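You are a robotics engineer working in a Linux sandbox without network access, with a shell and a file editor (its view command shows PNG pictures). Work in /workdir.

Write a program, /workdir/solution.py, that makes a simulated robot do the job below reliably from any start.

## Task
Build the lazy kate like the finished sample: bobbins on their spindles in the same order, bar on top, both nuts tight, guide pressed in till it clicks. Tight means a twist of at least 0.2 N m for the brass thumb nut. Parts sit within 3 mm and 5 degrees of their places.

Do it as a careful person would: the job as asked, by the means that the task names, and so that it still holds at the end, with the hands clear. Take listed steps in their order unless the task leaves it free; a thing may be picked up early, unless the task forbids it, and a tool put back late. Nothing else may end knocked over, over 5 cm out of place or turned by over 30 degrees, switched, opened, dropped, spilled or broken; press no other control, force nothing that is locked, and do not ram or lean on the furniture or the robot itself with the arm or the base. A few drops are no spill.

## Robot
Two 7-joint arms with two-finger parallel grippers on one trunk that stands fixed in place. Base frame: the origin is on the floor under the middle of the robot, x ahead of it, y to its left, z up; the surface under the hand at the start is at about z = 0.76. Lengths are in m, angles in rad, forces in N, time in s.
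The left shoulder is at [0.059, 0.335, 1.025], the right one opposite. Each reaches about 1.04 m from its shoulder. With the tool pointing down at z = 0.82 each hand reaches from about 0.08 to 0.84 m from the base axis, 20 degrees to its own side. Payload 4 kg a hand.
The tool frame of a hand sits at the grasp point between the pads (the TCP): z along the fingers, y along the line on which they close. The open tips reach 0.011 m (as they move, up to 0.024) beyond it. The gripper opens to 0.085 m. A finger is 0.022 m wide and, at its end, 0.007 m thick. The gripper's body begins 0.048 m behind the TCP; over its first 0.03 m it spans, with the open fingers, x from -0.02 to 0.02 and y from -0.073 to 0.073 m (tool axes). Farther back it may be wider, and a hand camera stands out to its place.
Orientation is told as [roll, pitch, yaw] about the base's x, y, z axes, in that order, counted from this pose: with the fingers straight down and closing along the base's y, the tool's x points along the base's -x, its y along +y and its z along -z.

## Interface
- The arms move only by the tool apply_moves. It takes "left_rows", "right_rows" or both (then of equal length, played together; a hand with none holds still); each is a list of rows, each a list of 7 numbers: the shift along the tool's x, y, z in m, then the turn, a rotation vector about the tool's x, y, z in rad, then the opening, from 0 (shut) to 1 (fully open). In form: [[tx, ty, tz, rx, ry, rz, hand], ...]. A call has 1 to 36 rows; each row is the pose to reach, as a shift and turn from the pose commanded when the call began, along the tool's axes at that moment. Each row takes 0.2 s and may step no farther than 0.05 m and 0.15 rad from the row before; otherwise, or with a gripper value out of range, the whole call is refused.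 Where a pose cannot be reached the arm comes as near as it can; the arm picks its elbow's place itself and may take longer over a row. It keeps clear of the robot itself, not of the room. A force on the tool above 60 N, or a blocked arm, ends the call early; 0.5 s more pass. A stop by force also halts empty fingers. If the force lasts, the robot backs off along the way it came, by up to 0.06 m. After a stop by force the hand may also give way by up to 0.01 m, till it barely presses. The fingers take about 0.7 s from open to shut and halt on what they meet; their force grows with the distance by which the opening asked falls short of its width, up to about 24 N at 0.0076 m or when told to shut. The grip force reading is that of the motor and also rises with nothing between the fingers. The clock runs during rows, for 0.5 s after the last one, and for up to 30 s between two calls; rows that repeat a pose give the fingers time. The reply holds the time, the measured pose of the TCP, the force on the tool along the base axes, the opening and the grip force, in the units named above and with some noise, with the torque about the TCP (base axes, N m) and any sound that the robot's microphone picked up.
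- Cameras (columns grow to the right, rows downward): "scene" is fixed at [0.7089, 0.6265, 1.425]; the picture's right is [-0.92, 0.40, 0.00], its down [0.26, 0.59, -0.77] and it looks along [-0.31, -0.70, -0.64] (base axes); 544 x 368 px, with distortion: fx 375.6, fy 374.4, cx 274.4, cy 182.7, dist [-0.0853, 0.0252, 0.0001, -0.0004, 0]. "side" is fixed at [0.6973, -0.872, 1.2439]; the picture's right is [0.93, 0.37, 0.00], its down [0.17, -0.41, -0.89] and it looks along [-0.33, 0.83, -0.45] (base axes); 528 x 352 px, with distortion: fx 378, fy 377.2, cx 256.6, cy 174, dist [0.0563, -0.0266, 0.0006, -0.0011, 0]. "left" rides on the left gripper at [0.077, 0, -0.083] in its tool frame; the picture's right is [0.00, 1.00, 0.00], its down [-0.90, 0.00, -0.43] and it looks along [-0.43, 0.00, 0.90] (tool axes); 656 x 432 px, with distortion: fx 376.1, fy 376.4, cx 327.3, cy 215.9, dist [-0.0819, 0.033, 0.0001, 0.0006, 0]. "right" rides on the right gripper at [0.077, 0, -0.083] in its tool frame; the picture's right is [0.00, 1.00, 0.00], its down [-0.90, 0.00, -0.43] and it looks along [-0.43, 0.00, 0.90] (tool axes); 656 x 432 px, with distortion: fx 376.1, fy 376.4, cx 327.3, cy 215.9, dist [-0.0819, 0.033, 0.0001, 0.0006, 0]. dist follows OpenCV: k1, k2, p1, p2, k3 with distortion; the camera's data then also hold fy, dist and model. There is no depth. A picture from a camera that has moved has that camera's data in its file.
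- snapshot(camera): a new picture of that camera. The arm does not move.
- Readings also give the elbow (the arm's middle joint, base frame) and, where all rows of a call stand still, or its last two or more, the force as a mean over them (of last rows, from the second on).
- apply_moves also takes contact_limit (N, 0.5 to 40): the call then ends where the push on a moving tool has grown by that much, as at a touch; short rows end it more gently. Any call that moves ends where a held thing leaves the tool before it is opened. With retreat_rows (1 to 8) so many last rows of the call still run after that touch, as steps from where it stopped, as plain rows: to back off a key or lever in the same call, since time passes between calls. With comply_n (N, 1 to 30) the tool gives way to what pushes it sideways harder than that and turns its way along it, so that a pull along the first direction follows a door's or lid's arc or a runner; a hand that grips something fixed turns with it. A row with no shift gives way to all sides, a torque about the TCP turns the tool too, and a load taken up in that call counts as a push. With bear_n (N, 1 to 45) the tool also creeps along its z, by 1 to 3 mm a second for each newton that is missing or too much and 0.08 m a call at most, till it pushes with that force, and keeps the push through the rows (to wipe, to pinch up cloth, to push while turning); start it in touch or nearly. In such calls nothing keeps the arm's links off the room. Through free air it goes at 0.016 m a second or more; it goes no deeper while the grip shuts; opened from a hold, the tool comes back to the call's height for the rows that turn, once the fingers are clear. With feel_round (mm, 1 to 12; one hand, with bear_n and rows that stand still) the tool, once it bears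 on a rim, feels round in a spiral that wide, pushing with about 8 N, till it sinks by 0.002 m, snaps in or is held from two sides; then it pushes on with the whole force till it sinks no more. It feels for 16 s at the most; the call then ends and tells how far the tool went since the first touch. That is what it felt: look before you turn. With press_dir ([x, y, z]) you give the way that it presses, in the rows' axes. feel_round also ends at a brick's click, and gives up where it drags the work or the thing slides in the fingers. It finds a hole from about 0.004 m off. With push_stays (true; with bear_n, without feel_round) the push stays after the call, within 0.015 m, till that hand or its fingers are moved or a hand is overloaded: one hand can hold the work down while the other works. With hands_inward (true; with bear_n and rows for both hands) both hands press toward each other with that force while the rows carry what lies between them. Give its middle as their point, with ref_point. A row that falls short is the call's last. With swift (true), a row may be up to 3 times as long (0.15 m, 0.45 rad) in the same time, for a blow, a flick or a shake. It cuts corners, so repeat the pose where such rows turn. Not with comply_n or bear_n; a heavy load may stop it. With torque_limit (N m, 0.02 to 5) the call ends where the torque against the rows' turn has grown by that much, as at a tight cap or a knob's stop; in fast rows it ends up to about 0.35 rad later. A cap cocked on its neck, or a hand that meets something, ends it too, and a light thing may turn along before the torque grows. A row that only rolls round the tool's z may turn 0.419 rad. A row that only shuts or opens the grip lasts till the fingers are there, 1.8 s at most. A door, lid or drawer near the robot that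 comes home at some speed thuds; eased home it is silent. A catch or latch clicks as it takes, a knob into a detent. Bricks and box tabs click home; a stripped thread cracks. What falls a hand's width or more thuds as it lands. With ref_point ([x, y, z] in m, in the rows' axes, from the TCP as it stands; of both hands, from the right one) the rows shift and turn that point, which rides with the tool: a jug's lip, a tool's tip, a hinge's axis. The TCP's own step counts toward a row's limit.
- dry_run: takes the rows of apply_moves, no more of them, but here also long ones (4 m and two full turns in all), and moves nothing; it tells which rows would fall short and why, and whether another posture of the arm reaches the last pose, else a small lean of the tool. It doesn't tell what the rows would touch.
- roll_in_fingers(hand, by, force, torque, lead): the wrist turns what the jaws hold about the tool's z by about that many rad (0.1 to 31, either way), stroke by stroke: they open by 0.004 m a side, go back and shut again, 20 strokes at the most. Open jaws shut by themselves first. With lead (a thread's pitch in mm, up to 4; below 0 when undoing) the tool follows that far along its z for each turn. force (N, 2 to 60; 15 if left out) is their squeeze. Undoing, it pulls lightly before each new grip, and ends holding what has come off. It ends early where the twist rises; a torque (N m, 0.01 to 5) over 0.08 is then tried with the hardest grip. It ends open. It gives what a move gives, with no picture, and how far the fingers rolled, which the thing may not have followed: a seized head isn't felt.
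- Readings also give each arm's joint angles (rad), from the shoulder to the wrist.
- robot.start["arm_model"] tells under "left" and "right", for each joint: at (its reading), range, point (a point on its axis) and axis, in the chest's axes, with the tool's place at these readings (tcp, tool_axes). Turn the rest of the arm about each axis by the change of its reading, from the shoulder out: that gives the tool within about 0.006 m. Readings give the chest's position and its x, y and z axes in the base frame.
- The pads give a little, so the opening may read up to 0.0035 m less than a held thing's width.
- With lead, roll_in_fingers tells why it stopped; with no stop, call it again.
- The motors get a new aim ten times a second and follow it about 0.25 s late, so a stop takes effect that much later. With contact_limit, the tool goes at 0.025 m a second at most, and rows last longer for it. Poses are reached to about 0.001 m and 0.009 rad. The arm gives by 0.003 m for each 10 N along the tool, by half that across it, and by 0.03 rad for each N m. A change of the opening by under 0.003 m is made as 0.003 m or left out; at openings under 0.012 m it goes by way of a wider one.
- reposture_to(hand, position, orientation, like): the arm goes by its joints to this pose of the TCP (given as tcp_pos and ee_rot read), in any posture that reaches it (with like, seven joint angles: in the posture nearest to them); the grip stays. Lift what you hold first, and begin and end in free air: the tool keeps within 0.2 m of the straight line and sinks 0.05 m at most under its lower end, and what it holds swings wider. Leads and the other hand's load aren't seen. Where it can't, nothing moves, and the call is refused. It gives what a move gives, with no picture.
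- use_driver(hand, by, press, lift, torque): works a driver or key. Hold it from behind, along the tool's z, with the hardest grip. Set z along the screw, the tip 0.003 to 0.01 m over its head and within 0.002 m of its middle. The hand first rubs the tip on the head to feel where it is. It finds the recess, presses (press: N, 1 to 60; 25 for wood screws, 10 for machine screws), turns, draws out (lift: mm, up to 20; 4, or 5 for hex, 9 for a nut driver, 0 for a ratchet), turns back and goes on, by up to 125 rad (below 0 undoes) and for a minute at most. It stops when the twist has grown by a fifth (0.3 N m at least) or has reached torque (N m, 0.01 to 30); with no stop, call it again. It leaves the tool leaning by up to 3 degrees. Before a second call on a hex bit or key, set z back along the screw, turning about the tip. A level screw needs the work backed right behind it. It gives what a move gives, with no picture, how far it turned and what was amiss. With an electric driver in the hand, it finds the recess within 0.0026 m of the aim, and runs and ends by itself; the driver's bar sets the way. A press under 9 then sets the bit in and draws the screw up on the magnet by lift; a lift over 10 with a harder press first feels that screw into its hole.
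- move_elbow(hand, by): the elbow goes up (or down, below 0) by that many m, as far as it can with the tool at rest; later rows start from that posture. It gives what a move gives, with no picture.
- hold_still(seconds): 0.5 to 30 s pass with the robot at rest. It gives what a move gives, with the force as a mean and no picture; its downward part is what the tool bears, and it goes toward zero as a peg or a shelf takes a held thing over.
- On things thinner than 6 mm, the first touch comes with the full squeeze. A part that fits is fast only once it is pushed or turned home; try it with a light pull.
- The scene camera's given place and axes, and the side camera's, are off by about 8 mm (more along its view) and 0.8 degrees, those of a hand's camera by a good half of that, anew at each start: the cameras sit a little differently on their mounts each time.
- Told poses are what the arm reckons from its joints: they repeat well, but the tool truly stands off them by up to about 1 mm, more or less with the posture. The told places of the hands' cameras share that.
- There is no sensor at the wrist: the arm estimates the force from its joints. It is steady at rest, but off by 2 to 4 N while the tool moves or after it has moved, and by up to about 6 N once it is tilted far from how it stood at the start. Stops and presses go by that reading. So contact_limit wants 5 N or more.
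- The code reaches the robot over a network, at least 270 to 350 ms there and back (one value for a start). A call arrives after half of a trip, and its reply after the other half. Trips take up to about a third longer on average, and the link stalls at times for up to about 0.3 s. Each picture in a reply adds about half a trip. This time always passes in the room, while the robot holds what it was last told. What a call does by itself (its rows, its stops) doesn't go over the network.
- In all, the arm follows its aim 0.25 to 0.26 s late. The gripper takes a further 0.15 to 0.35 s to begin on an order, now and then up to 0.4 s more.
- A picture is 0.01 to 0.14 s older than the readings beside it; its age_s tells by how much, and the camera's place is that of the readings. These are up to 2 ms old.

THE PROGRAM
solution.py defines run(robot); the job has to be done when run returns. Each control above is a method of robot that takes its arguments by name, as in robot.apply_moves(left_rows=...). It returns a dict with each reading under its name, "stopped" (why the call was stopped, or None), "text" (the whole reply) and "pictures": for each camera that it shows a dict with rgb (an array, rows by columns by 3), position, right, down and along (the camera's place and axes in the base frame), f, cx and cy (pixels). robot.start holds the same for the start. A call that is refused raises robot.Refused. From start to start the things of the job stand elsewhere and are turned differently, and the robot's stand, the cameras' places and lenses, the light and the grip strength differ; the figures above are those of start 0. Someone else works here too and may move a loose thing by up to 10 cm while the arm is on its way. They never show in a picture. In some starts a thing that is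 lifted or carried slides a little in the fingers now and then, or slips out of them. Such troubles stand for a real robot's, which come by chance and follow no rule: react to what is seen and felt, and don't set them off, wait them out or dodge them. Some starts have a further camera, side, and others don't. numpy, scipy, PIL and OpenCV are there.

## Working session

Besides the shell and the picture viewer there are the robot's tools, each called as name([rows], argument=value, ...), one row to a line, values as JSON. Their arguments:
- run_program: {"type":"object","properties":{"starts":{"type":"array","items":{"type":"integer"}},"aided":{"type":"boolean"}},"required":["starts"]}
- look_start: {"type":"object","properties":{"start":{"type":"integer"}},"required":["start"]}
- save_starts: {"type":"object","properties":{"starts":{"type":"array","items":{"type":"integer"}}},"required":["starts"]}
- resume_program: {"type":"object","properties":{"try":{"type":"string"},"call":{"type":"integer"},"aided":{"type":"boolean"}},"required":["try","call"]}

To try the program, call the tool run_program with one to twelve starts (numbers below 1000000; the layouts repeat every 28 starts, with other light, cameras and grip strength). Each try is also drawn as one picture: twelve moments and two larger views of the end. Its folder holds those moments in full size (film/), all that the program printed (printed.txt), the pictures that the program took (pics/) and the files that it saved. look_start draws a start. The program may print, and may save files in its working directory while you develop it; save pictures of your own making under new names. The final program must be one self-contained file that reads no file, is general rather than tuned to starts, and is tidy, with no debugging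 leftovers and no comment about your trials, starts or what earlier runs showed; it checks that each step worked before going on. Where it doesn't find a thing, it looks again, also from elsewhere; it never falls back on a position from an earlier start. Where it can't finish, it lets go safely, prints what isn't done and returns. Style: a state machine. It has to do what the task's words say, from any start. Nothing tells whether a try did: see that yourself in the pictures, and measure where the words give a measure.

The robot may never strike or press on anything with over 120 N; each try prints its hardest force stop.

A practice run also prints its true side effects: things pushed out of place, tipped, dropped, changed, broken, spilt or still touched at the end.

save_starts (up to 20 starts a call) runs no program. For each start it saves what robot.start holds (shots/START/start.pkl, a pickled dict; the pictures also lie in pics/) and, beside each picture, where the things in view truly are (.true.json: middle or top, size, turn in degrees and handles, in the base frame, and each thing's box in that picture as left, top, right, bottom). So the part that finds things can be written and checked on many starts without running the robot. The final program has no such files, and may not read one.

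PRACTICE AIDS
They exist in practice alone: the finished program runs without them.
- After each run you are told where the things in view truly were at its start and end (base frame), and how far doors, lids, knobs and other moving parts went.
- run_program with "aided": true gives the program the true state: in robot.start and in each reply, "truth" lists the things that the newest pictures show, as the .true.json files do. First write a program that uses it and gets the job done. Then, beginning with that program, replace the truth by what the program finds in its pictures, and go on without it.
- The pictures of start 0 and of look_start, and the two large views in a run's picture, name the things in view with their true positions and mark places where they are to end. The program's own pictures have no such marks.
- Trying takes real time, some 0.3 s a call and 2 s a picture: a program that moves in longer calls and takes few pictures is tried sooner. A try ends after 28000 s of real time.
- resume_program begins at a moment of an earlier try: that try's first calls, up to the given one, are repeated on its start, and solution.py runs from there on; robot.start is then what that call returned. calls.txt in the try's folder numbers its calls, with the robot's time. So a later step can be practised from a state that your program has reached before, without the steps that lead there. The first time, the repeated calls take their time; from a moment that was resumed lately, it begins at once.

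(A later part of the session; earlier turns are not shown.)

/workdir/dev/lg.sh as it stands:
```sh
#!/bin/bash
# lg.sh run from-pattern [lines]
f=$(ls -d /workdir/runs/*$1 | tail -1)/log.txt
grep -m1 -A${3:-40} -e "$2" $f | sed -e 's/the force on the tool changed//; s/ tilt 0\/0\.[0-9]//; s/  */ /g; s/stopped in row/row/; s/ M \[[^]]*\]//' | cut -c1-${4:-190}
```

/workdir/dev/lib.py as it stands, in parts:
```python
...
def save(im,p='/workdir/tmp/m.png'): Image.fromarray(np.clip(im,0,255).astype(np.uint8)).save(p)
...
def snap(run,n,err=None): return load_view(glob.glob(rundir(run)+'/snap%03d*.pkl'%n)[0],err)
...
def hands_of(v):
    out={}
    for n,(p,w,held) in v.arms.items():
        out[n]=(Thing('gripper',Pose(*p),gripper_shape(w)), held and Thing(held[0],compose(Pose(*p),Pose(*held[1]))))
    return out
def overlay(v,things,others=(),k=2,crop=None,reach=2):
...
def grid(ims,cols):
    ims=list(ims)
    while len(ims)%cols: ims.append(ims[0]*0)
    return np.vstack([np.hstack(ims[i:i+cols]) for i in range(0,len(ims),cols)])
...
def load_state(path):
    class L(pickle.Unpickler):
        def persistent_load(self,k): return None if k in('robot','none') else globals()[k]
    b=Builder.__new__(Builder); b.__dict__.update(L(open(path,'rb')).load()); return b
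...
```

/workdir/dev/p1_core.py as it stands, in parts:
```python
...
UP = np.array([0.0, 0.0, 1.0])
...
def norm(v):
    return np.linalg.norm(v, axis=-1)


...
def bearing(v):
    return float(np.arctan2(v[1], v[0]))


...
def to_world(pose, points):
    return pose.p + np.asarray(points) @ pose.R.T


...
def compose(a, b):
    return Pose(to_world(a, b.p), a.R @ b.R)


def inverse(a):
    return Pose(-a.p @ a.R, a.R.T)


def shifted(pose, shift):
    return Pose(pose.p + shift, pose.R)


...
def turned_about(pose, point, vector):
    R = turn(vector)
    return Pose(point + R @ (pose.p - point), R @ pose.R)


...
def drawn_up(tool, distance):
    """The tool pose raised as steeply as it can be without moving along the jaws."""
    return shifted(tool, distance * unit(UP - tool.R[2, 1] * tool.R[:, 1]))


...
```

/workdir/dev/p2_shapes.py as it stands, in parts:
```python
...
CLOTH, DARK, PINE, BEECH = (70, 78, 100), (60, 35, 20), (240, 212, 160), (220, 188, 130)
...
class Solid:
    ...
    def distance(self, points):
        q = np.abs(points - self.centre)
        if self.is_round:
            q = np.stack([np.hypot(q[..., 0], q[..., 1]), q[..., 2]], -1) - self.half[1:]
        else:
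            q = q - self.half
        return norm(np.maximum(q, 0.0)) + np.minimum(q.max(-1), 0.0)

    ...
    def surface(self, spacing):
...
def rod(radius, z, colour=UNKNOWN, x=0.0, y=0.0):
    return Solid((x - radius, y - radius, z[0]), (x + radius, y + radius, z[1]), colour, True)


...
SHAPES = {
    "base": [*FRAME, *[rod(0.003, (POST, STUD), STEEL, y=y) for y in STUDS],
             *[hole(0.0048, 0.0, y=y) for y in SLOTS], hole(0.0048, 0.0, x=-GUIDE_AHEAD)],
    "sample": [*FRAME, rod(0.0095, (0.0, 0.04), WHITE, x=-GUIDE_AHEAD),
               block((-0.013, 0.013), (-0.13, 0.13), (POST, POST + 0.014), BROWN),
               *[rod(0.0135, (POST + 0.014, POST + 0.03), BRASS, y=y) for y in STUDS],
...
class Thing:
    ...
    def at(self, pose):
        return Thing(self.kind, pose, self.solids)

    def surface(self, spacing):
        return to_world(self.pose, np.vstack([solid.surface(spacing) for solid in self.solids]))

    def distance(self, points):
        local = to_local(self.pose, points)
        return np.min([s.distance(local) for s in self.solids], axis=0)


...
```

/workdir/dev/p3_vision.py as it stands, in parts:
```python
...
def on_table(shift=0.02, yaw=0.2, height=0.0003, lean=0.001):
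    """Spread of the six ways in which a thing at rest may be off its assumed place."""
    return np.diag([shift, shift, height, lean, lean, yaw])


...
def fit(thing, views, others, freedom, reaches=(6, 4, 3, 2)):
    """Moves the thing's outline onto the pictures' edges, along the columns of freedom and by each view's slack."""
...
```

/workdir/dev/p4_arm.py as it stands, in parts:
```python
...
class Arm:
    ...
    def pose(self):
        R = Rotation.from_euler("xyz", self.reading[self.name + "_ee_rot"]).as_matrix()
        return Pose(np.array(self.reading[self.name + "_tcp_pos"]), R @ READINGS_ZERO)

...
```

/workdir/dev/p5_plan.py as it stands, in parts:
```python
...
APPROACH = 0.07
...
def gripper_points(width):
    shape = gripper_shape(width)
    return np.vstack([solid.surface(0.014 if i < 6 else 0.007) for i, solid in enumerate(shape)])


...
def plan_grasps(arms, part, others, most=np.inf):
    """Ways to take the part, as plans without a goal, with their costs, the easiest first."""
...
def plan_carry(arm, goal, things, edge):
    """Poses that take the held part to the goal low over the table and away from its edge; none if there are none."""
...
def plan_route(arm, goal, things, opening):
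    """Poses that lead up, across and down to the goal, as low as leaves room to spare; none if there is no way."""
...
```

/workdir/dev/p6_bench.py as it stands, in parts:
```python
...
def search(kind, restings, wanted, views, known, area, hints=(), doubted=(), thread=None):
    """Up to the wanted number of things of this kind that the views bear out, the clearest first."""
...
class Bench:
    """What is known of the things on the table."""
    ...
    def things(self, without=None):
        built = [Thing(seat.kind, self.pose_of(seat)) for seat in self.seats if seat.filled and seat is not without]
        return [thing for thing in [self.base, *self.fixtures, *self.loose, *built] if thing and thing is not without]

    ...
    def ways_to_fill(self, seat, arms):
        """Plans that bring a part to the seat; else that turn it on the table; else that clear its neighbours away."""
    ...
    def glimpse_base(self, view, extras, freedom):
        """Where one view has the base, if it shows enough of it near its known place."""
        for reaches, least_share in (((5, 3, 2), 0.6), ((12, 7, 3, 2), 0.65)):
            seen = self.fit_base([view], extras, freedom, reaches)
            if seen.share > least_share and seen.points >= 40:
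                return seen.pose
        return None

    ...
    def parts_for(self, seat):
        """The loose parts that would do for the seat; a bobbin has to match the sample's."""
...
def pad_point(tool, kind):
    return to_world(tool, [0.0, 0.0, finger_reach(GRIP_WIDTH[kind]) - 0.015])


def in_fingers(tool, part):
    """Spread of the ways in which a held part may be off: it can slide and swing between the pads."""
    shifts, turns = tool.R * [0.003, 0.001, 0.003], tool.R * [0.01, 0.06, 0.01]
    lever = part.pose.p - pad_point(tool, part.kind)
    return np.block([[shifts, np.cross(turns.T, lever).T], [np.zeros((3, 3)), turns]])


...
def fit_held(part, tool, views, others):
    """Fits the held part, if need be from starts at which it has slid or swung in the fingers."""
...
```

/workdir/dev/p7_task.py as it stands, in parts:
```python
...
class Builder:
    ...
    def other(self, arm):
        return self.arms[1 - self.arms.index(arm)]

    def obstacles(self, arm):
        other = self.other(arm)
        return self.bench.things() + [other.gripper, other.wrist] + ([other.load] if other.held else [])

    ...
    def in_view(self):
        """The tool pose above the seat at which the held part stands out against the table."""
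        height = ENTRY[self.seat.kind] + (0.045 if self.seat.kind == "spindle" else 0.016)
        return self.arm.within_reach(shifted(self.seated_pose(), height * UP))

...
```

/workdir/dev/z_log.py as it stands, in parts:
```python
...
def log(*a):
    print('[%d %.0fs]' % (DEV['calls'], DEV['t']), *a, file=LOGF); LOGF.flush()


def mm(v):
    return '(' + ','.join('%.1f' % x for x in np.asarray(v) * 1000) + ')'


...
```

View /workdir/tmp/m.png

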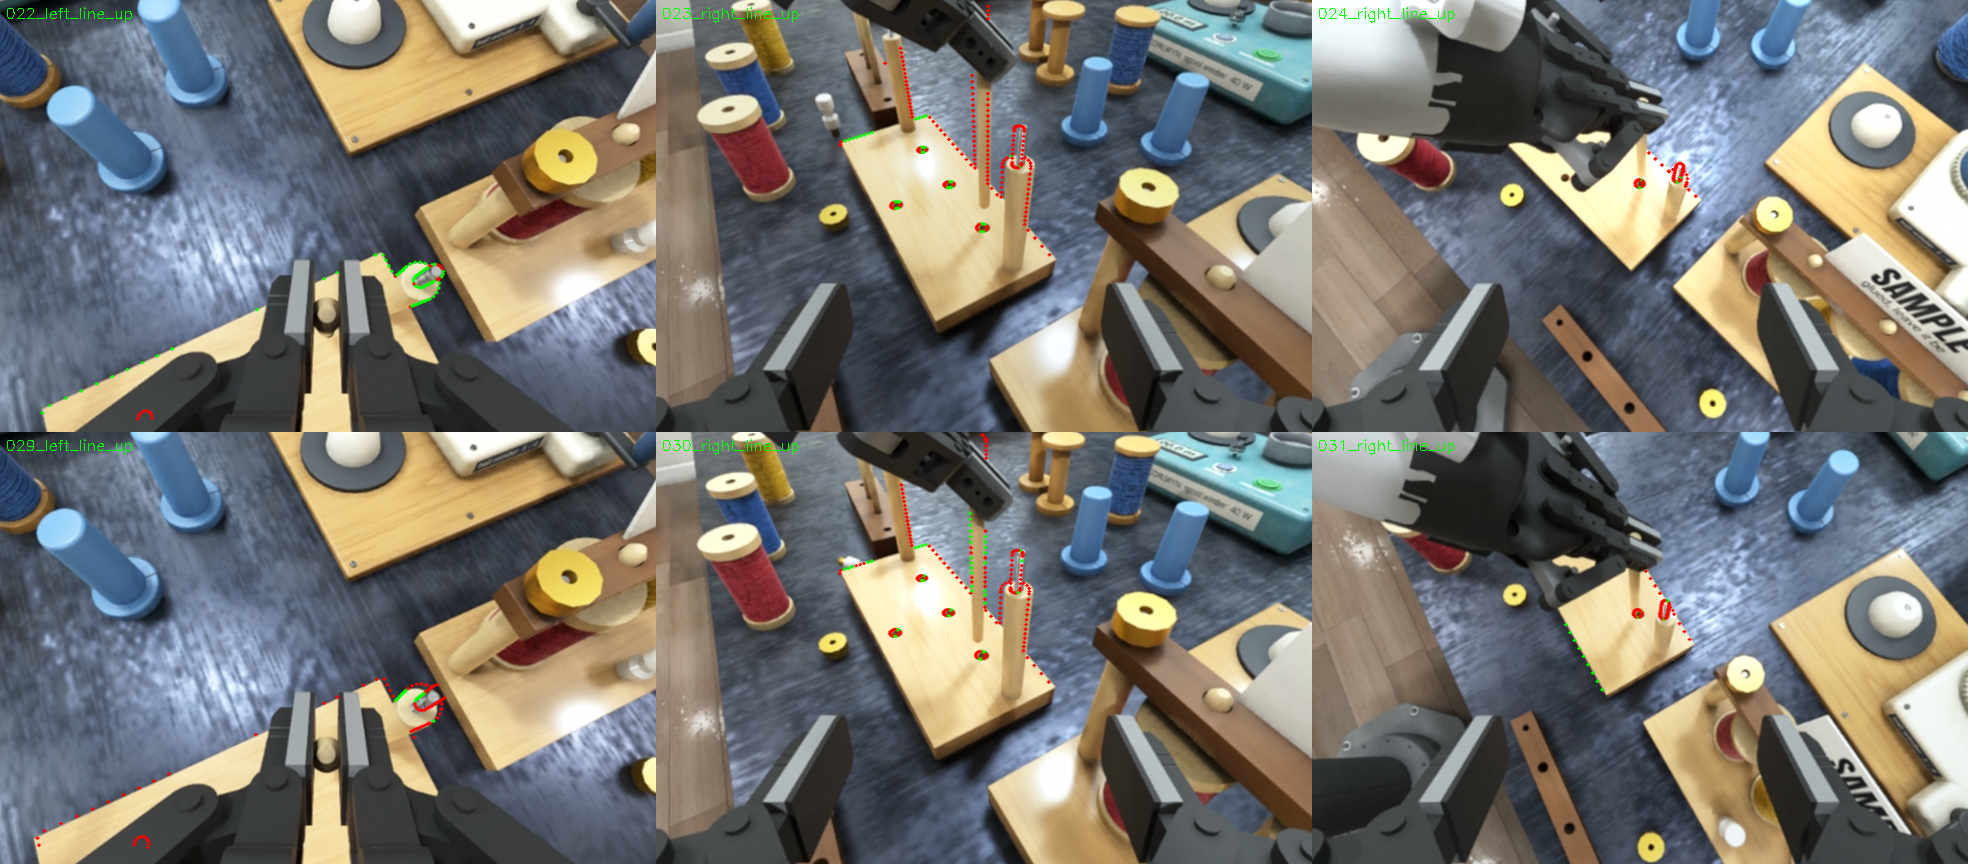

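```bash
cd /workdir; dev/lg.sh 028_start287 'plan left nut' 60 200 | tail -42; ls runs/028_start287/state*choose.pkl | tail -8
```

```text
[617 1298s] plan left nut left from [ 0.6161 -0.0401 0.7677] tilt 0.35 az -0.26 roll 0.00 -> 0.35 -0.53
[620 1306s] pick nut [114] share 0.91 n146 moved (-0.5,1.4,0.2) no truth
[630 1324s] line_up base [115] share 0.81 n162 moved (-2.1,2.4,-0.7) no truth
[636 1335s] held nut [115, 116, 117] share 0.91 n160 moved (0.1,0.3,1.2) rot [-0.001, 0.01, -0.001] no truth
[639 1339s] insert -> release left 0.7
[643 1343s] check nut [118, 119] share 1.00 n226 moved (-0.7,0.6,0.1) no truth
[643 1343s] REACH_NUT left nut
[650 1360s] reach_nut nut [120] share 0.94 n114 moved (-0.6,-0.2,0.1) no truth
[724 1567s] call left {'torque_limit': 0.2} p [0.7288, 0.0571, 0.9413] F [0.2, 3.1, 2.2] w 0.0269 row 2 (: the torque grew by the amount 
[725 1568s] try_nut turned 38.1 resisted 1 -> turn_nut span 17 yaw None
[732 1582s] call left {'torque_limit': 0.2} p [0.7285, 0.0574, 0.9401] F [1.4, 0.9, 2.4] w 0.0264 row 2 (: the torque grew by the amount 
[734 1586s] try_nut turned 39.3 resisted 2 -> choose span 17 yaw None
[736 1592s] !! FAILED choose StepFailed('the part cannot be reached')
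[736 1592s] RECOVER thread guide
[738 1596s] SURVEY thread guide
[778 1649s] stock bas truth | sam truth | sta truth | gui truth LYING [0, 0, 0]
[780 1662s] !! FAILED choose StepFailed('the part cannot be reached')
[780 1662s] RECOVER thread guide
[782 1666s] SURVEY thread guide
[811 1711s] reposture_to right {'hand': 'right'} p [0.4396, -0.4505, 1.0998] F [0.2, -2.0, -1.2] w 0.0852 
[823 1724s] stock bas truth | sam truth | sta truth | gui truth LYING [0, 0, 0]
[825 1738s] !! FAILED choose StepFailed('the part cannot be reached')
[825 1738s] RECOVER thread guide
[827 1742s] SURVEY thread guide
[867 1795s] stock bas truth | sam truth | sta truth | gui truth LYING [0, 0, 0]
[869 1807s] !! FAILED choose StepFailed('the part cannot be reached')
[869 1807s] RECOVER thread guide
[871 1811s] SURVEY thread guide
[911 1866s] stock bas truth | sam truth | sta truth | gui truth LYING [0, 0, 0]
[913 1879s] !! FAILED choose StepFailed('the part cannot be reached')
[913 1879s] RECOVER thread guide
[915 1884s] SURVEY thread guide
[944 1929s] reposture_to right {'hand': 'right'} p [0.4398, -0.4502, 1.1004] F [0.2, -2.0, -0.1] w 0.0852 
[956 1941s] stock bas truth | sam truth | sta truth | gui truth LYING [0, 0, 0]
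[958 1955s] !! FAILED choose StepFailed('the part cannot be reached')
[958 1955s] RECOVER thread guide
[960 1959s] SURVEY thread guide
[1000 2013s] stock bas truth | sam truth | sta truth | gui truth LYING [0, 0, 0]
[1002 2027s] !! FAILED choose StepFailed('the part cannot be reached')
[1002 2027s] RECOVER thread guide
[1004 2031s] FINISH thread guide
[1004 2031s] END ['thread guide']
runs/028_start287/state0643_choose.pkl
runs/028_start287/state0734_choose.pkl
runs/028_start287/state0778_choose.pkl
runs/028_start287/state0823_choose.pkl
runs/028_start287/state0867_choose.pkl
runs/028_start287/state0911_choose.pkl
runs/028_start287/state0956_choose.pkl
runs/028_start287/state1000_choose.pkl
```

View /workdir/runs/028_start287/film.png

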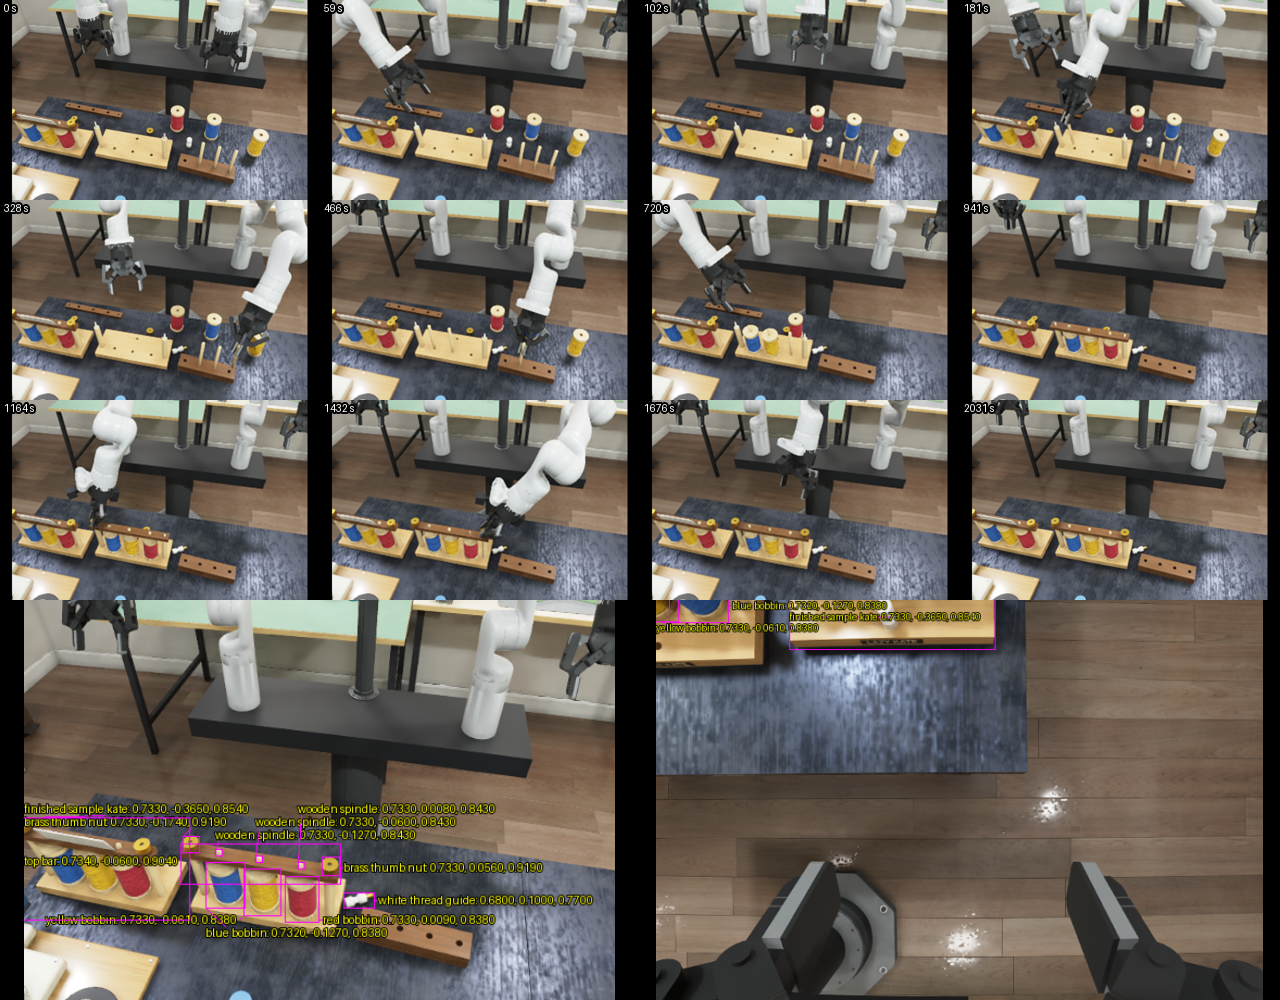

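```bash
cd /workdir; cat > tmp/g3.py <<'E'
exec(open('/workdir/dev/lib.py').read())
b=load_state(sys.argv[1]); bench=b.bench
seat=[s for s in bench.seats if not s.filled][0]; part=bench.parts_for(seat)[0]
print(part.pose.p, part.pose.R[:,2], 'base', bench.base.pose.p)
others=bench.things(part)
t0=time.process_time()
gs=list(itertools.islice(plan_grasps(b.arms,part,others),30))
for c,p in gs[:12]: print('%.2f'%c,p.arm.name,'tilt %.2f az %.2f roll %.2f'%(np.arcsin(p.grasp.R[2,0]),bearing(p.grasp.R[:,0]),p.grasp.R[2,1]),p.opening, 'z',p.grasp.R[:,2])
print(len(gs),time.process_time()-t0)
for p in bench.ways_to_fill(seat,b.arms):
    arm=p.arm; arm.aim=arm.ready
    print(p.is_detour,p.arm.name,'tilt %.2f az %.2f roll %.2f'%(np.arcsin(p.grasp.R[2,0]),bearing(p.grasp.R[:,0]),p.grasp.R[2,1]),p.goal.p,p.goal.R[:,2],bool(plan_route(arm,drawn_up(p.grasp,APPROACH),bench.things(),p.opening)))
print(time.process_time()-t0)
E
python tmp/g3.py runs/028_start287/state0778_choose.pkl
```

```text
[0.6791 0.1005 0.7701] [ 0.5289 -0.8486  0.0099] base [ 0.7326 -0.0589  0.7896]
0 0.9989580779999999
3.005844921
```

```bash
cd /workdir; ls runs/028_start287/state0[01]*; sed -n 104,135p runs/028_start287/calls.txt; cat > tmp/g4.py <<'E'
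exec(open('/workdir/dev/lib.py').read())
b=load_state(sys.argv[1]); bench=b.bench; arm=b.arm
g=[t for t in bench.loose if t.kind=='guide'][0]
route=plan_carry(arm,b.in_view(),bench.things(),bench.edge)
for p in route:
    load=arm.held.at(compose(p,arm.held.pose)); pts=load.surface(0.005)
    print(p.p, 'low',pts[pts[:,2].argmin()], 'to guide %.3f'%g.distance(pts).min(), 'grip %.3f'%g.distance(to_world(p,gripper_points(0.01))).min())
o=b.other(arm); print(o.aim.p, o.aim.R[:,2])
r=plan_route(o,o.ready,b.obstacles(o),0.085)
for p in r: print(p.p,'%.3f'%g.distance(to_world(p,gripper_points(0.085))).min())
E
python tmp/g4.py runs/028_start287/state0122_carry.pkl
```

```text
runs/028_start287/state0064_choose.pkl
runs/028_start287/state0075_carry.pkl
runs/028_start287/state0078_line_up.pkl
runs/028_start287/state0085_carry.pkl
runs/028_start287/state0089_line_up.pkl
runs/028_start287/state0101_insert.pkl
runs/028_start287/state0104_recover.pkl
runs/028_start287/state0122_carry.pkl
runs/028_start287/state0128_line_up.pkl
runs/028_start287/state0140_insert.pkl
runs/028_start287/state0143_recover.pkl
runs/028_start287/state0161_carry.pkl
runs/028_start287/state0166_line_up.pkl
runs/028_start287/state0175_insert.pkl
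runs/028_start287/state0194_choose.pkl
104 208.7 s apply_moves
105 209.9 s apply_moves
106 210.3 s dry_run
107 213.5 s apply_moves
108 214.0 s dry_run
109 222.0 s apply_moves
110 223.4 s apply_moves
111 223.7 s dry_run
112 228.1 s apply_moves
113 228.4 s snapshot
114 228.9 s dry_run
115 231.8 s apply_moves
116 232.2 s snapshot
117 232.6 s dry_run
118 235.6 s apply_moves
119 235.9 s snapshot
120 236.4 s dry_run
121 239.8 s apply_moves
122 240.1 s snapshot
123 240.8 s dry_run
124 245.4 s apply_moves
125 248.8 s reposture_to
126 249.3 s dry_run
127 257.3 s apply_moves
128 258.7 s apply_moves
129 259.0 s snapshot
130 259.9 s dry_run
131 264.5 s apply_moves
132 264.8 s snapshot
133 265.5 s dry_run
134 268.7 s apply_moves
135 269.0 s snapshot
[0.7465 0.2781 0.9318] low [0.7373 0.2834 0.8094] to guide 0.155 grip 0.172
[0.7465 0.2781 0.9318] low [0.7373 0.2834 0.8094] to guide 0.155 grip 0.172
[0.7388 0.2679 0.9379] low [0.7301 0.273  0.8154] to guide 0.143 grip 0.167
[0.7312 0.2578 0.9379] low [0.7228 0.2627 0.8154] to guide 0.130 grip 0.157
[0.7235 0.2476 0.9379] low [0.7156 0.2523 0.8154] to guide 0.118 grip 0.147
[0.7159 0.2375 0.9379] low [0.7084 0.2419 0.8153] to guide 0.105 grip 0.138
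[0.7082 0.2273 0.9379] low [0.7012 0.2316 0.8153] to guide 0.093 grip 0.129
[0.7006 0.2171 0.9379] low [0.6939 0.2212 0.8153] to guide 0.081 grip 0.122
[0.6929 0.207  0.9379] low [0.6867 0.2109 0.8152] to guide 0.069 grip 0.115
[0.6853 0.1968 0.9379] low [0.6795 0.2005 0.8152] to guide 0.057 grip 0.109
[0.6776 0.1867 0.9379] low [0.6723 0.1901 0.8152] to guide 0.045 grip 0.104
[0.6699 0.1765 0.9379] low [0.665  0.1798 0.8152] to guide 0.034 grip 0.100
[0.6623 0.1664 0.9467] low [0.6578 0.1694 0.824 ] to guide 0.027 grip 0.107
[0.6587 0.1554 0.9491] low [0.6547 0.1583 0.8263] to guide 0.020 grip 0.109
[0.6619 0.1431 0.9491] low [0.6583 0.1458 0.8263] to guide 0.012 grip 0.109
[0.665  0.1308 0.9491] low [0.6619 0.1332 0.8263] to guide 0.012 grip 0.109
[0.6682 0.1184 0.9491] low [0.6655 0.1207 0.8263] to guide 0.012 grip 0.110
[0.6714 0.1061 0.9491] low [0.6691 0.1082 0.8263] to guide 0.017 grip 0.111
[0.6746 0.0938 0.9491] low [0.6727 0.0957 0.8263] to guide 0.028 grip 0.114
[0.6778 0.0815 0.9491] low [0.6763 0.0832 0.8262] to guide 0.039 grip 0.117
[0.6809 0.0692 0.9491] low [0.679  0.0686 0.8262] to guide 0.051 grip 0.122
[0.6841 0.0569 0.9491] low [0.6826 0.0561 0.8262] to guide 0.064 grip 0.128
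[0.6873 0.0445 0.9491] low [0.6862 0.0436 0.8262] to guide 0.077 grip 0.135
[0.6905 0.0322 0.9491] low [0.6898 0.0311 0.8262] to guide 0.089 grip 0.143
[0.6936 0.0199 0.9491] low [0.6935 0.0186 0.8262] to guide 0.102 grip 0.151
[0.6968 0.0076 0.9491] low [0.6971 0.0061 0.8262] to guide 0.115 grip 0.157
[ 0.7    -0.0047  0.9491] low [ 0.7007 -0.0064  0.8262] to guide 0.128 grip 0.164
[ 0.7032 -0.017   0.9491] low [ 0.7043 -0.0189  0.8262] to guide 0.141 grip 0.170
[ 0.7064 -0.0294  0.9491] low [ 0.708  -0.0314  0.8262] to guide 0.154 grip 0.175
[ 0.7095 -0.0417  0.9491] low [ 0.7116 -0.0439  0.8263] to guide 0.167 grip 0.181
[ 0.7127 -0.054   0.9491] low [ 0.7152 -0.0564  0.8263] to guide 0.180 grip 0.188
[ 0.7159 -0.0663  0.9491] low [ 0.7188 -0.0689  0.8263] to guide 0.193 grip 0.195
[ 0.7191 -0.0786  0.9491] low [ 0.7225 -0.0814  0.8263] to guide 0.206 grip 0.203
[ 0.7222 -0.091   0.9491] low [ 0.7261 -0.0939  0.8263] to guide 0.219 grip 0.211
[ 0.7254 -0.1033  0.9491] low [ 0.7297 -0.1064  0.8263] to guide 0.232 grip 0.220
[ 0.7286 -0.1156  0.9491] low [ 0.7333 -0.1189  0.8264] to guide 0.245 grip 0.229
[ 0.7318 -0.1279  0.9491] low [ 0.7327 -0.1313  0.8264] to guide 0.258 grip 0.239
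[ 0.7318 -0.1279  0.9574] low [ 0.7327 -0.1313  0.8347] to guide 0.258 grip 0.244
[ 0.6214 -0.099   0.9759] [ 0.6624  0.2764 -0.6963]
[ 0.6214 -0.099   1.0069] 0.256
[ 0.6214 -0.099   1.038 ] 0.278
[ 0.6214 -0.099   1.069 ] 0.302
[ 0.6214 -0.099   1.1   ] 0.327
[ 0.6141 -0.1131  1.1   ] 0.336
[ 0.5996 -0.1412  1.1   ] 0.355
[ 0.5851 -0.1692  1.1   ] 0.376
[ 0.5706 -0.1973  1.1   ] 0.398
[ 0.5561 -0.2254  1.1   ] 0.421
[ 0.5416 -0.2535  1.1   ] 0.445
[ 0.5271 -0.2815  1.1   ] 0.469
[ 0.5126 -0.3096  1.1   ] 0.494
[ 0.498  -0.3377  1.1   ] 0.520
[ 0.4835 -0.3658  1.1   ] 0.546
[ 0.469  -0.3938  1.1   ] 0.572
[ 0.4545 -0.4219  1.1   ] 0.599
[ 0.44 -0.45  1.1 ] 0.627
[ 0.44 -0.45  1.1 ] 0.627
```

```bash
cd /workdir; cat > tmp/g5.py <<'E'
import re,glob,numpy as np
for f in sorted(glob.glob('runs/02[468]_start*/log.txt')):
    out=[]; kind=''
    for l in open(f):
        m=re.search(r'held (\w+) \[(.*?)\] share (\S+) n(\d+) moved \((.*?)\) rot \[(.*?)\] (.*)',l)
        if m:
            kind=m[1]; mv=np.array(eval(m[5])); rot=np.array(eval(m[6]))
            e=re.search(r'err\((.*?)\)',m[7]); err=np.array(eval(e[1])) if e else np.zeros(3)
            if np.linalg.norm(mv)>3.5 or abs(rot).max()>0.04 or float(m[3])<0.6 or (kind=='spindle' and int(m[4])<60) or np.linalg.norm(err)>3: out.append('%s[%s] s%s n%s mv%s r%.2f e%s'%(kind[:3],m[2].split(',')[0],m[3],m[4],mv.round().astype(int).tolist(),rot[1],err.round().astype(int).tolist() if e else ''))
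        m=re.search(r'insert -> (\w+) left (\S+)',l)
        if m and abs(float(m[2]))>2.5 and not (kind=='bobbin' and min(abs(float(m[2])-x) for x in (15,30,45))<2): out.append('INS %s %s %s'%(kind[:3],m[1],m[2]))
        if 'FAILED' in l: out.append('F:'+l.split('(',1)[1][5:30])
    print(f[5:17],' | '.join(out)[:600])
E
python tmp/g5.py
```

```text
024_start0/l 
026_start169 spi[19] s0.97 n40 mv[-1, 0, 0] r-0.00 e[-1, 0, 0] | nut[65] s0.82 n161 mv[-1, 0, -3] r-0.08 e[-1, 0, -1] | F:nut has not come down on 
026_start171 F:bobbin slipped out of the | F:part is not where it was' | F:part was not found')
 | F:part was not found')

026_start172 spi[19] s1.00 n38 mv[0, 0, 0] r-0.00 e[-1, 0, -1] | F:part is not where it was' | F:part cannot be reached')
 | F:part cannot be reached')
 | F:part cannot be reached')

026_start173 spi[25] s1.00 n38 mv[0, 0, 0] r0.00 e[0, 0, 0] | F:bobbin slipped out of the | F:bobbin slipped out of the | F:fingers did not close on  | F:part was not found')

026_start174 INS gui press 7.0
026_start176 spi[19] s1.00 n55 mv[0, 0, 1] r-0.00 e[0, 0, 1] | spi[31] s0.98 n57 mv[0, 0, 0] r-0.00 e[-1, 0, 0] | bob[47] s0.92 n158 mv[0, 1, -3] r-0.02 e[0, 0, 0] | F:left hand fell short')
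 | F:left hand fell short')
 | F:left hand fell short')
 | F:left hand fell short')
 | F:left hand fell short')
 | F:left hand fell short')

026_start177 
026_start179 F:left hand fell short')
 | spi[31] s0.97 n143 mv[17, 1, 1] r0.38 e[-1, 1, 1] | F:fingers did not close on 
026_start182 F:part is not where it was'
026_start186 spi[19] s0.95 n43 mv[-1, 0, 0] r-0.00 e[-1, 1, 1] | spi[29] s0.93 n43 mv[-1, 1, -1] r-0.01 e[-2, 1, 0] | F:bar slipped out of the fi
026_start191 spi[19] s0.98 n47 mv[0, 0, 1] r-0.01 e[1, 0, 0] | spi[29] s0.95 n40 mv[0, 0, 0] r-0.01 e[1, -1, 1] | INS nut release -4.2
026_start195 spi[25] s0.98 n101 mv[0, 0, 2] r-0.01 e[1, -1, 3] | bob[37] s0.72 n100 mv[0, 1, -4] r-0.01 e[0, 0, 0] | F:nut slipped out of the fi | F:nut slipped out of the fi | nut[87] s0.67 n171 mv[0, 0, -4] r-0.07 e[-1, 0, -5] | F:fingers did not close on  | nut[110] s0.94 n203 mv[2, 0, 1] r0.04 e[0, -1, 1] | F:right hand fell short')

028_start280 spi[19] s1.00 n38 mv[0, 0, 0] r-0.00 e | spi[28] s1.00 n36 mv[0, 0, 0] r-0.00 e | spi[38] s0.96 n55 mv[0, 1, 0] r-0.00 e
028_start281 
028_start282 F:nut slipped out of the fi | INS gui press 8.4
028_start283 nut[61] s0.77 n161 mv[0, 0, -2] r-0.09 e | nut[64] s0.87 n168 mv[0, 0, 0] r0.04 e | gui[78] s0.77 n93 mv[2, -1, 4] r-0.08 e | INS gui press 8.9
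028_start284 spi[19] s1.00 n33 mv[0, 0, 0] r0.00 e | F:part is not where it was' | nut[85] s0.91 n138 mv[0, -1, 2] r-0.04 e | gui[99] s0.84 n130 mv[-1, 1, 1] r0.04 e
028_start285 spi[25] s1.00 n39 mv[0, 0, 0] r-0.00 e | F:ound no way there; nothin | F:nut slipped out of the fi | gui[104] s0.74 n84 mv[1, -1, 2] r-0.08 e | INS gui press 7.3
028_start286 F:part is not where it was' | gui[88] s0.65 n92 mv[2, -1, -1] r-0.13 e | INS gui press 4.9
028_start287 spi[19] s0.82 n38 mv[-7, 3, 1] r-0.14 e | spi[22] s0.91 n43 mv[0, 0, 0] r-0.00 e | F:part does not go on')
 | spi[29] s0.80 n40 mv[-3, 1, 0] r-0.00 e | F:part does not go on')
 | spi[36] s0.94 n49 mv[1, 0, 1] r0.04 e | INS spi release 14.0 | F:bobbin slipped out of the | F:nut slipped out of the fi | nut[108] s0.80 n131 mv[-1, 0, 1] r-0.07 e | F:part cannot be reached')
 | F:part cannot be reached')
 | F:part cannot be reached')
 | F:part cannot be reached')
 | F:part cannot be reached')
 | F:part cannot be reached')
 | F:part cannot be reached')

028_start288 F:part is not where it was' | F:right hand met something'
028_start289 spi[25] s0.98 n41 mv[-1, 0, 0] r-0.01 e | INS gui press 2.9
028_start290 spi[19] s1.00 n39 mv[0, 0, 0] r-0.00 e | spi[29] s1.00 n38 mv[0, 0, 0] r-0.00 e | spi[39] s1.00 n78 mv[0, 0, 4] r-0.00 e
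028_start307 nut[65] s0.87 n170 mv[0, 0, -1] r-0.05 e | gui[79] s0.83 n156 mv[-1, 0, 5] r0.01 e
```

```bash
cd /workdir; cat > tmp/held.py <<'E'
exec(open('/workdir/dev/lib.py').read())
import re
def held_cases(kind,runs):
    for f in sorted(sum([glob.glob('runs/%s*/log.txt'%r) for r in runs],[])):
        run=f.split('/')[1]
        for l in open(f):
            m=re.search(r'held %s \[(.*?)\]'%kind,l)
            if m: yield run,eval('['+m[1]+']')
def setup(run,ns):
    V=[snap(run,n) for n in ns]; H=hands_of(V[0]); me=V[0].hand; grip,part=H[me]
    things=V[0].things; bench=Bench(); bench.base=things[0]; bench.fixtures=things[1:]
    seen=bench.glimpse_base(V[0],[part],on_table(0.002,0.006,0.0007))
    if seen: bench.base.pose=seen
    for v in V[1:]:
        seen=bench.glimpse_base(v,[grip,part],on_table(0.003,0.01,0.0015,0.003))
        if seen: v.told,v.slack=compose(compose(bench.base.pose,inverse(seen)),v.told),0.0003
    return V,grip,part,bench.things()+[grip]
E
cat > tmp/g6.py <<'E'
exec(open('/workdir/tmp/held.py').read())
ims=[]
for run,ns in list(held_cases('spindle',['028']))[int(sys.argv[1]):int(sys.argv[2])]:
    V,grip,part,others=setup(run,ns); r=fit_held(part,grip.pose,V,others)
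    for v in V[1:3]:
        im=overlay(v,[part.at(r.pose)],others,k=2,crop=(to_world(r.pose,[0,0,-0.03]),(240,330))); ims.append(cv2.putText(im,run[-3:]+' n%d'%r.points,(5,18),0,0.5,(0,255,0),1))
save(grid(ims,8))
E
python tmp/g6.py 0 12
```

```text
(no output)
```

View /workdir/tmp/m.png

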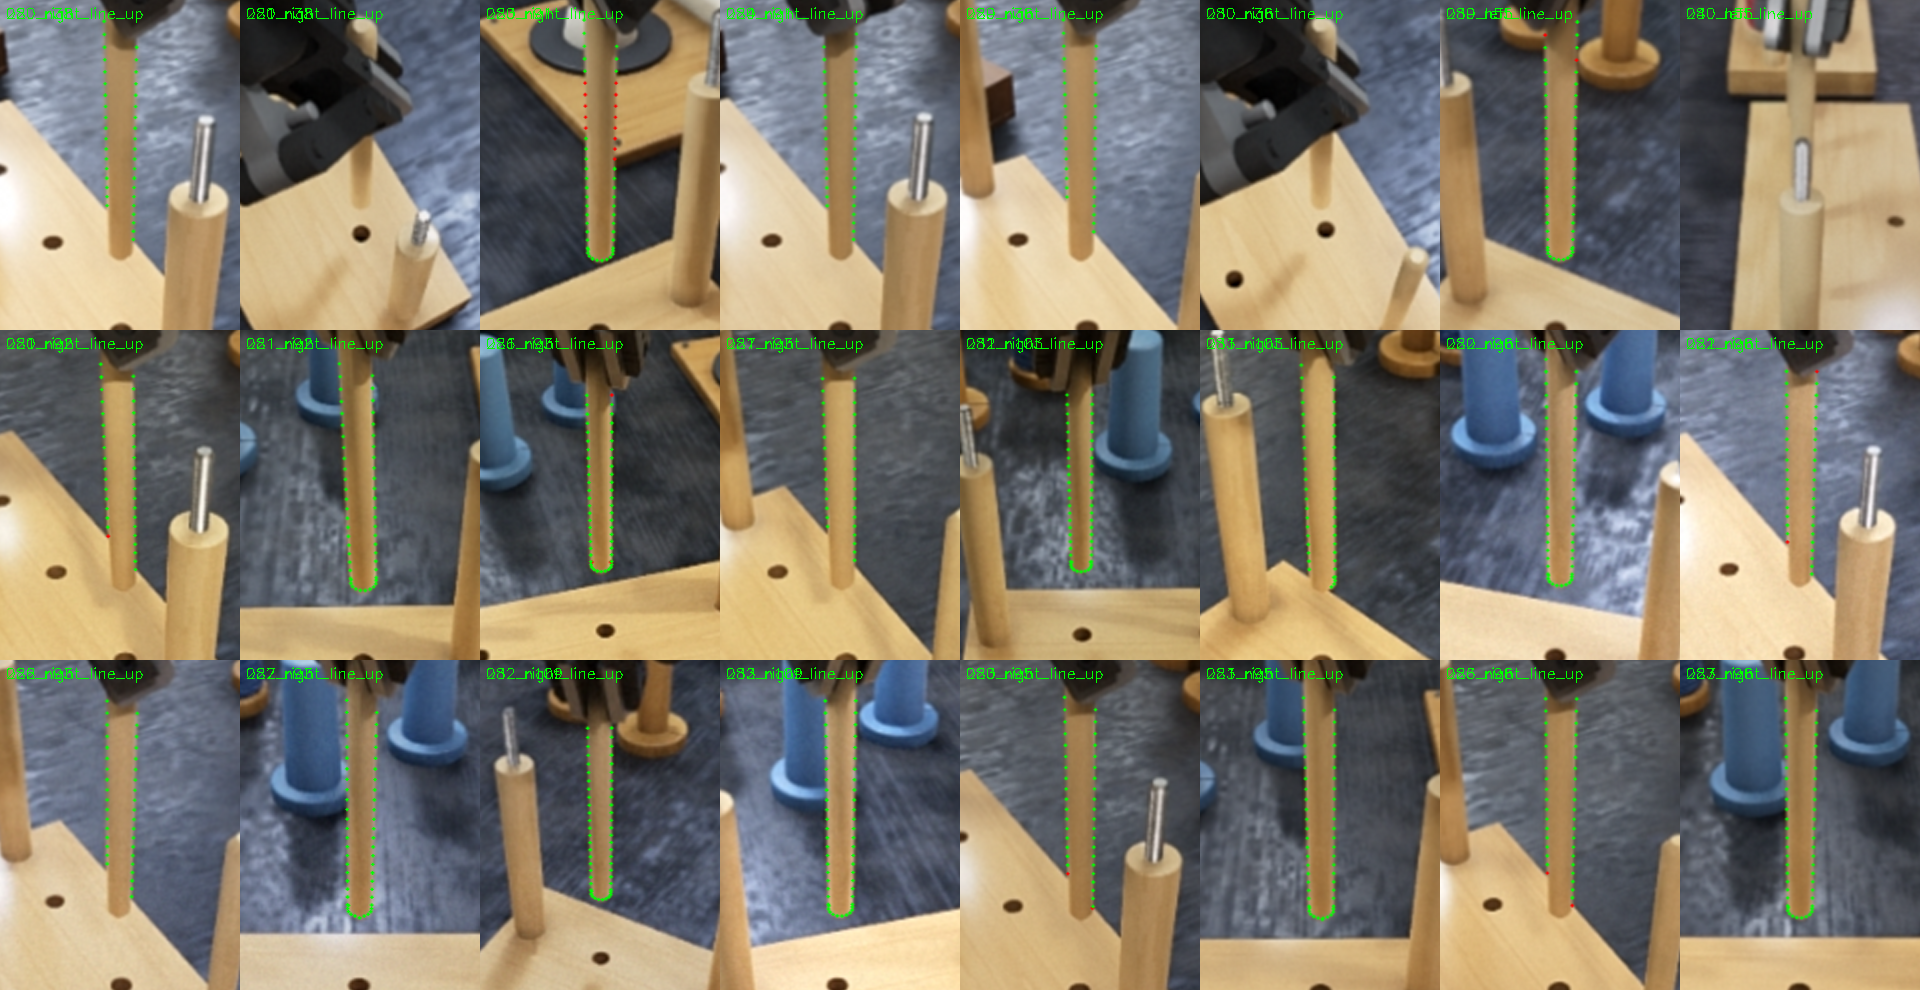

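```bash
cd /workdir; cat > tmp/g7.py <<'E'
exec(open('/workdir/tmp/held.py').read())
mode=sys.argv[1]; kind=sys.argv[2]
if 'd' in mode:
    SH=(160,125,75); SHAPES['spindle']=[rod(0.005,(-0.0715,0.03),SH),rod(0.005,(0.03,0.0715),PINE),rod(0.003,(-0.074,0.074),SH)]
if 'm' in mode:
  def fit_held(part, tool, views, others):
    best = fit(part, views, others, in_fingers(tool, part), (8, 4, 2, 2))
    if best.share < 0.93:
        pivot, least_share = pad_point(tool, part.kind), best.share + 0.06
        for drop, swing in itertools.product((0.0, 0.007, 0.014, 0.021, -0.007), (0.0, 0.12, -0.12, 0.28, -0.28)):
            start = part.at(shifted(turned_about(part.pose, pivot, swing * tool.R[:, 1]), -drop * UP))
            result = fit(start, views, others, in_fingers(tool, start), (8, 4, 2, 2))
            if result.share > max(best.share, least_share):
                best = result
            if best.share>0.93: break
    return best
E_=[]; t0=time.process_time()
for run,ns in list(held_cases(kind,['026'])):
    V,grip,part,others=setup(run,ns); tool=grip.pose
    T=[t for v in V for t in v.truth if {'spindle':'wooden spindle','bobbin':'bobbin','nut':'nut','guide':'guide','bar':'top bar'}[kind] in t['name']]
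    t=min(T,key=lambda t:norm(t['centre']-part.pose.p)); c=np.array(t['centre'])
    r0=fit_held(part,tool,V,others); low=[0,0,{'spindle':-0.074,'bobbin':-0.049,'nut':-0.008,'guide':-0.028,'bar':0}[kind]]
    line='%s %d s%.2f n%d e%s'%(run[-3:],ns[0],r0.share,r0.points,mm(r0.pose.p-c)); row=[norm(r0.pose.p-c)]
    k={'spindle':1,'bobbin':0.8,'nut':0.35,'guide':0.5,'bar':0.3}[kind]
    for drop,swing in ((0.014*k,0),(0.009*k,0.14),(0.003,-0.1)):
        st=part.at(shifted(turned_about(r0.pose,pad_point(tool,kind),swing*tool.R[:,1]),drop*UP))
        r=fit_held(st,tool,V,others); d=to_world(r.pose,low)-to_world(r0.pose,low); line+=' | %.2f %s'%(r.share,mm(d)); row.append(norm(d))
    E_.append(row)
    if max(row[1:])>0.002 or row[0]>0.0025: print(line)
E_=np.array(E_); print(mode,len(E_),'mean',E_.mean(0)*1000,'bad',(E_>0.002).sum(0),'%.0fs'%(time.process_time()-t0))
E
(python tmp/g7.py x spindle | tail -4) & (python tmp/g7.py dm spindle | tail -30 > tmp/o1); wait; cat tmp/o1
```

```text
195 19 s0.94 n65 e(1.5,-0.2,1.2) | 0.84 (-0.3,-0.4,9.2) | 0.74 (0.1,-0.2,8.9) | 0.95 (-0.0,-0.2,0.5)
195 25 s0.98 n101 e(0.7,-0.8,3.0) | 0.88 (-0.1,-0.1,9.2) | 0.78 (0.0,-0.0,11.2) | 0.66 (-9.5,2.4,8.2)
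195 31 s0.85 n114 e(-0.5,-0.6,1.1) | 0.85 (-0.0,0.0,7.5) | 0.90 (0.0,-0.0,0.2) | 0.93 (0.7,-0.1,-1.6)
x 38 mean [ 1.5473 11.186   8.2408  2.7518] bad [ 6 38 26 15] 17s
171 31 s0.68 n181 e(-0.6,0.2,1.6) | 0.70 (-0.2,0.2,-0.3) | 0.69 (-0.2,0.0,0.1) | 0.66 (-4.9,1.3,4.4)
172 35 s0.70 n215 e(-1.7,0.8,-0.3) | 0.72 (0.1,0.1,12.7) | 0.78 (-0.2,-0.5,1.1) | 0.71 (-0.4,-1.5,1.4)
173 25 s0.75 n166 e(0.1,0.0,1.8) | 0.73 (0.2,0.3,-0.2) | 0.77 (1.0,1.7,-2.4) | 0.76 (0.2,-0.1,0.1)
173 35 s0.76 n209 e(-1.1,0.1,2.1) | 0.70 (0.2,0.3,12.6) | 0.76 (0.0,-0.1,-0.0) | 0.75 (0.1,-0.0,-0.2)
174 25 s0.75 n204 e(0.0,-0.5,0.5) | 0.73 (-0.2,-0.1,10.6) | 0.75 (-0.4,0.1,0.2) | 0.76 (-0.4,0.0,0.2)
174 31 s0.72 n214 e(0.1,-0.5,1.0) | 0.75 (0.2,0.2,15.3) | 0.71 (0.0,0.0,14.8) | 0.75 (-0.4,-0.3,0.4)
176 19 s0.72 n167 e(-1.1,-0.1,1.0) | 0.74 (-3.4,-0.1,3.4) | 0.72 (-0.8,-0.2,0.2) | 0.68 (-2.2,0.6,11.4)
176 31 s0.73 n139 e(-0.5,1.0,0.0) | 0.75 (0.1,-0.2,0.4) | 0.75 (0.8,0.6,-0.1) | 0.73 (-2.4,-3.9,5.0)
177 19 s0.79 n201 e(0.8,-0.3,0.7) | 0.80 (-0.1,-0.2,0.4) | 0.79 (-0.3,-0.2,0.5) | 0.70 (-2.4,-0.7,3.2)
177 25 s0.76 n189 e(-0.0,-1.0,0.9) | 0.82 (-0.0,-0.1,0.1) | 0.81 (-0.3,-0.4,0.8) | 0.78 (-1.5,-1.7,2.0)
179 31 s0.80 n197 e(-0.9,0.9,1.3) | 0.78 (-2.5,-0.0,7.5) | 0.80 (0.3,0.1,-0.4) | 0.79 (-0.0,0.0,0.1)
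182 19 s0.80 n173 e(-0.4,-0.9,3.1) | 0.82 (0.8,0.6,-0.9) | 0.83 (1.1,0.7,-1.1) | 0.80 (0.9,0.6,-0.9)
182 31 s0.73 n200 e(0.2,-0.6,1.3) | 0.76 (-1.0,0.1,1.3) | 0.68 (1.0,0.0,13.9) | 0.76 (-0.7,0.1,0.6)
186 19 s0.73 n143 e(-0.4,2.2,1.1) | 0.77 (-1.1,-0.4,-0.6) | 0.73 (-0.5,0.0,-0.7) | 0.74 (-1.0,-0.9,-0.2)
186 29 s0.71 n146 e(-0.7,2.0,0.2) | 0.71 (1.4,2.7,-3.6) | 0.74 (-0.3,-0.1,-1.6) | 0.62 (1.1,2.8,-3.0)
191 19 s0.73 n146 e(0.5,0.7,1.0) | 0.73 (0.6,0.6,-1.4) | 0.66 (0.4,0.1,14.6) | 0.72 (0.1,0.6,-0.2)
191 39 s0.71 n173 e(-0.2,-0.2,1.7) | 0.73 (0.0,0.1,0.0) | 0.68 (0.7,0.3,17.3) | 0.71 (0.1,0.1,-0.1)
195 19 s0.76 n181 e(1.7,0.3,-0.5) | 0.80 (-0.0,-1.3,1.5) | 0.80 (-0.4,-1.2,1.5) | 0.76 (-0.9,-1.8,1.8)
195 25 s0.79 n180 e(0.5,-1.0,2.4) | 0.79 (-0.1,0.0,-0.2) | 0.81 (-0.2,0.0,0.5) | 0.75 (-1.0,-0.1,0.5)
dm 38 mean [1.5083 2.3689 2.2644 1.6423] bad [6 7 5 8] 143s
```

```bash
cd /workdir; cat > tmp/g6.py <<'E'
exec(open('/workdir/tmp/held.py').read())
SH=(160,125,75); SHAPES['spindle']=[rod(0.005,(-0.0715,0.03),SH),rod(0.005,(0.03,0.0715),PINE),rod(0.003,(-0.074,0.074),SH)]
ims=[]
for run,ns in list(held_cases('spindle',['026']))[int(sys.argv[1]):int(sys.argv[2]):2]:
    V,grip,part,others=setup(run,ns); r=fit_held(part,grip.pose,V,others)
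    for v in V[0:3]:
        im=overlay(v,[part.at(r.pose)],others,k=2,crop=(to_world(r.pose,[0,0,0.0 if v is not V[0] else 0.04]),(210,440))); ims.append(cv2.putText(im,run[-3:]+' n%d'%r.points,(5,38),0,0.5,(0,255,0),1))
save(grid(ims,9))
E
python tmp/g6.py 4 16
```

```text
(no output)
```

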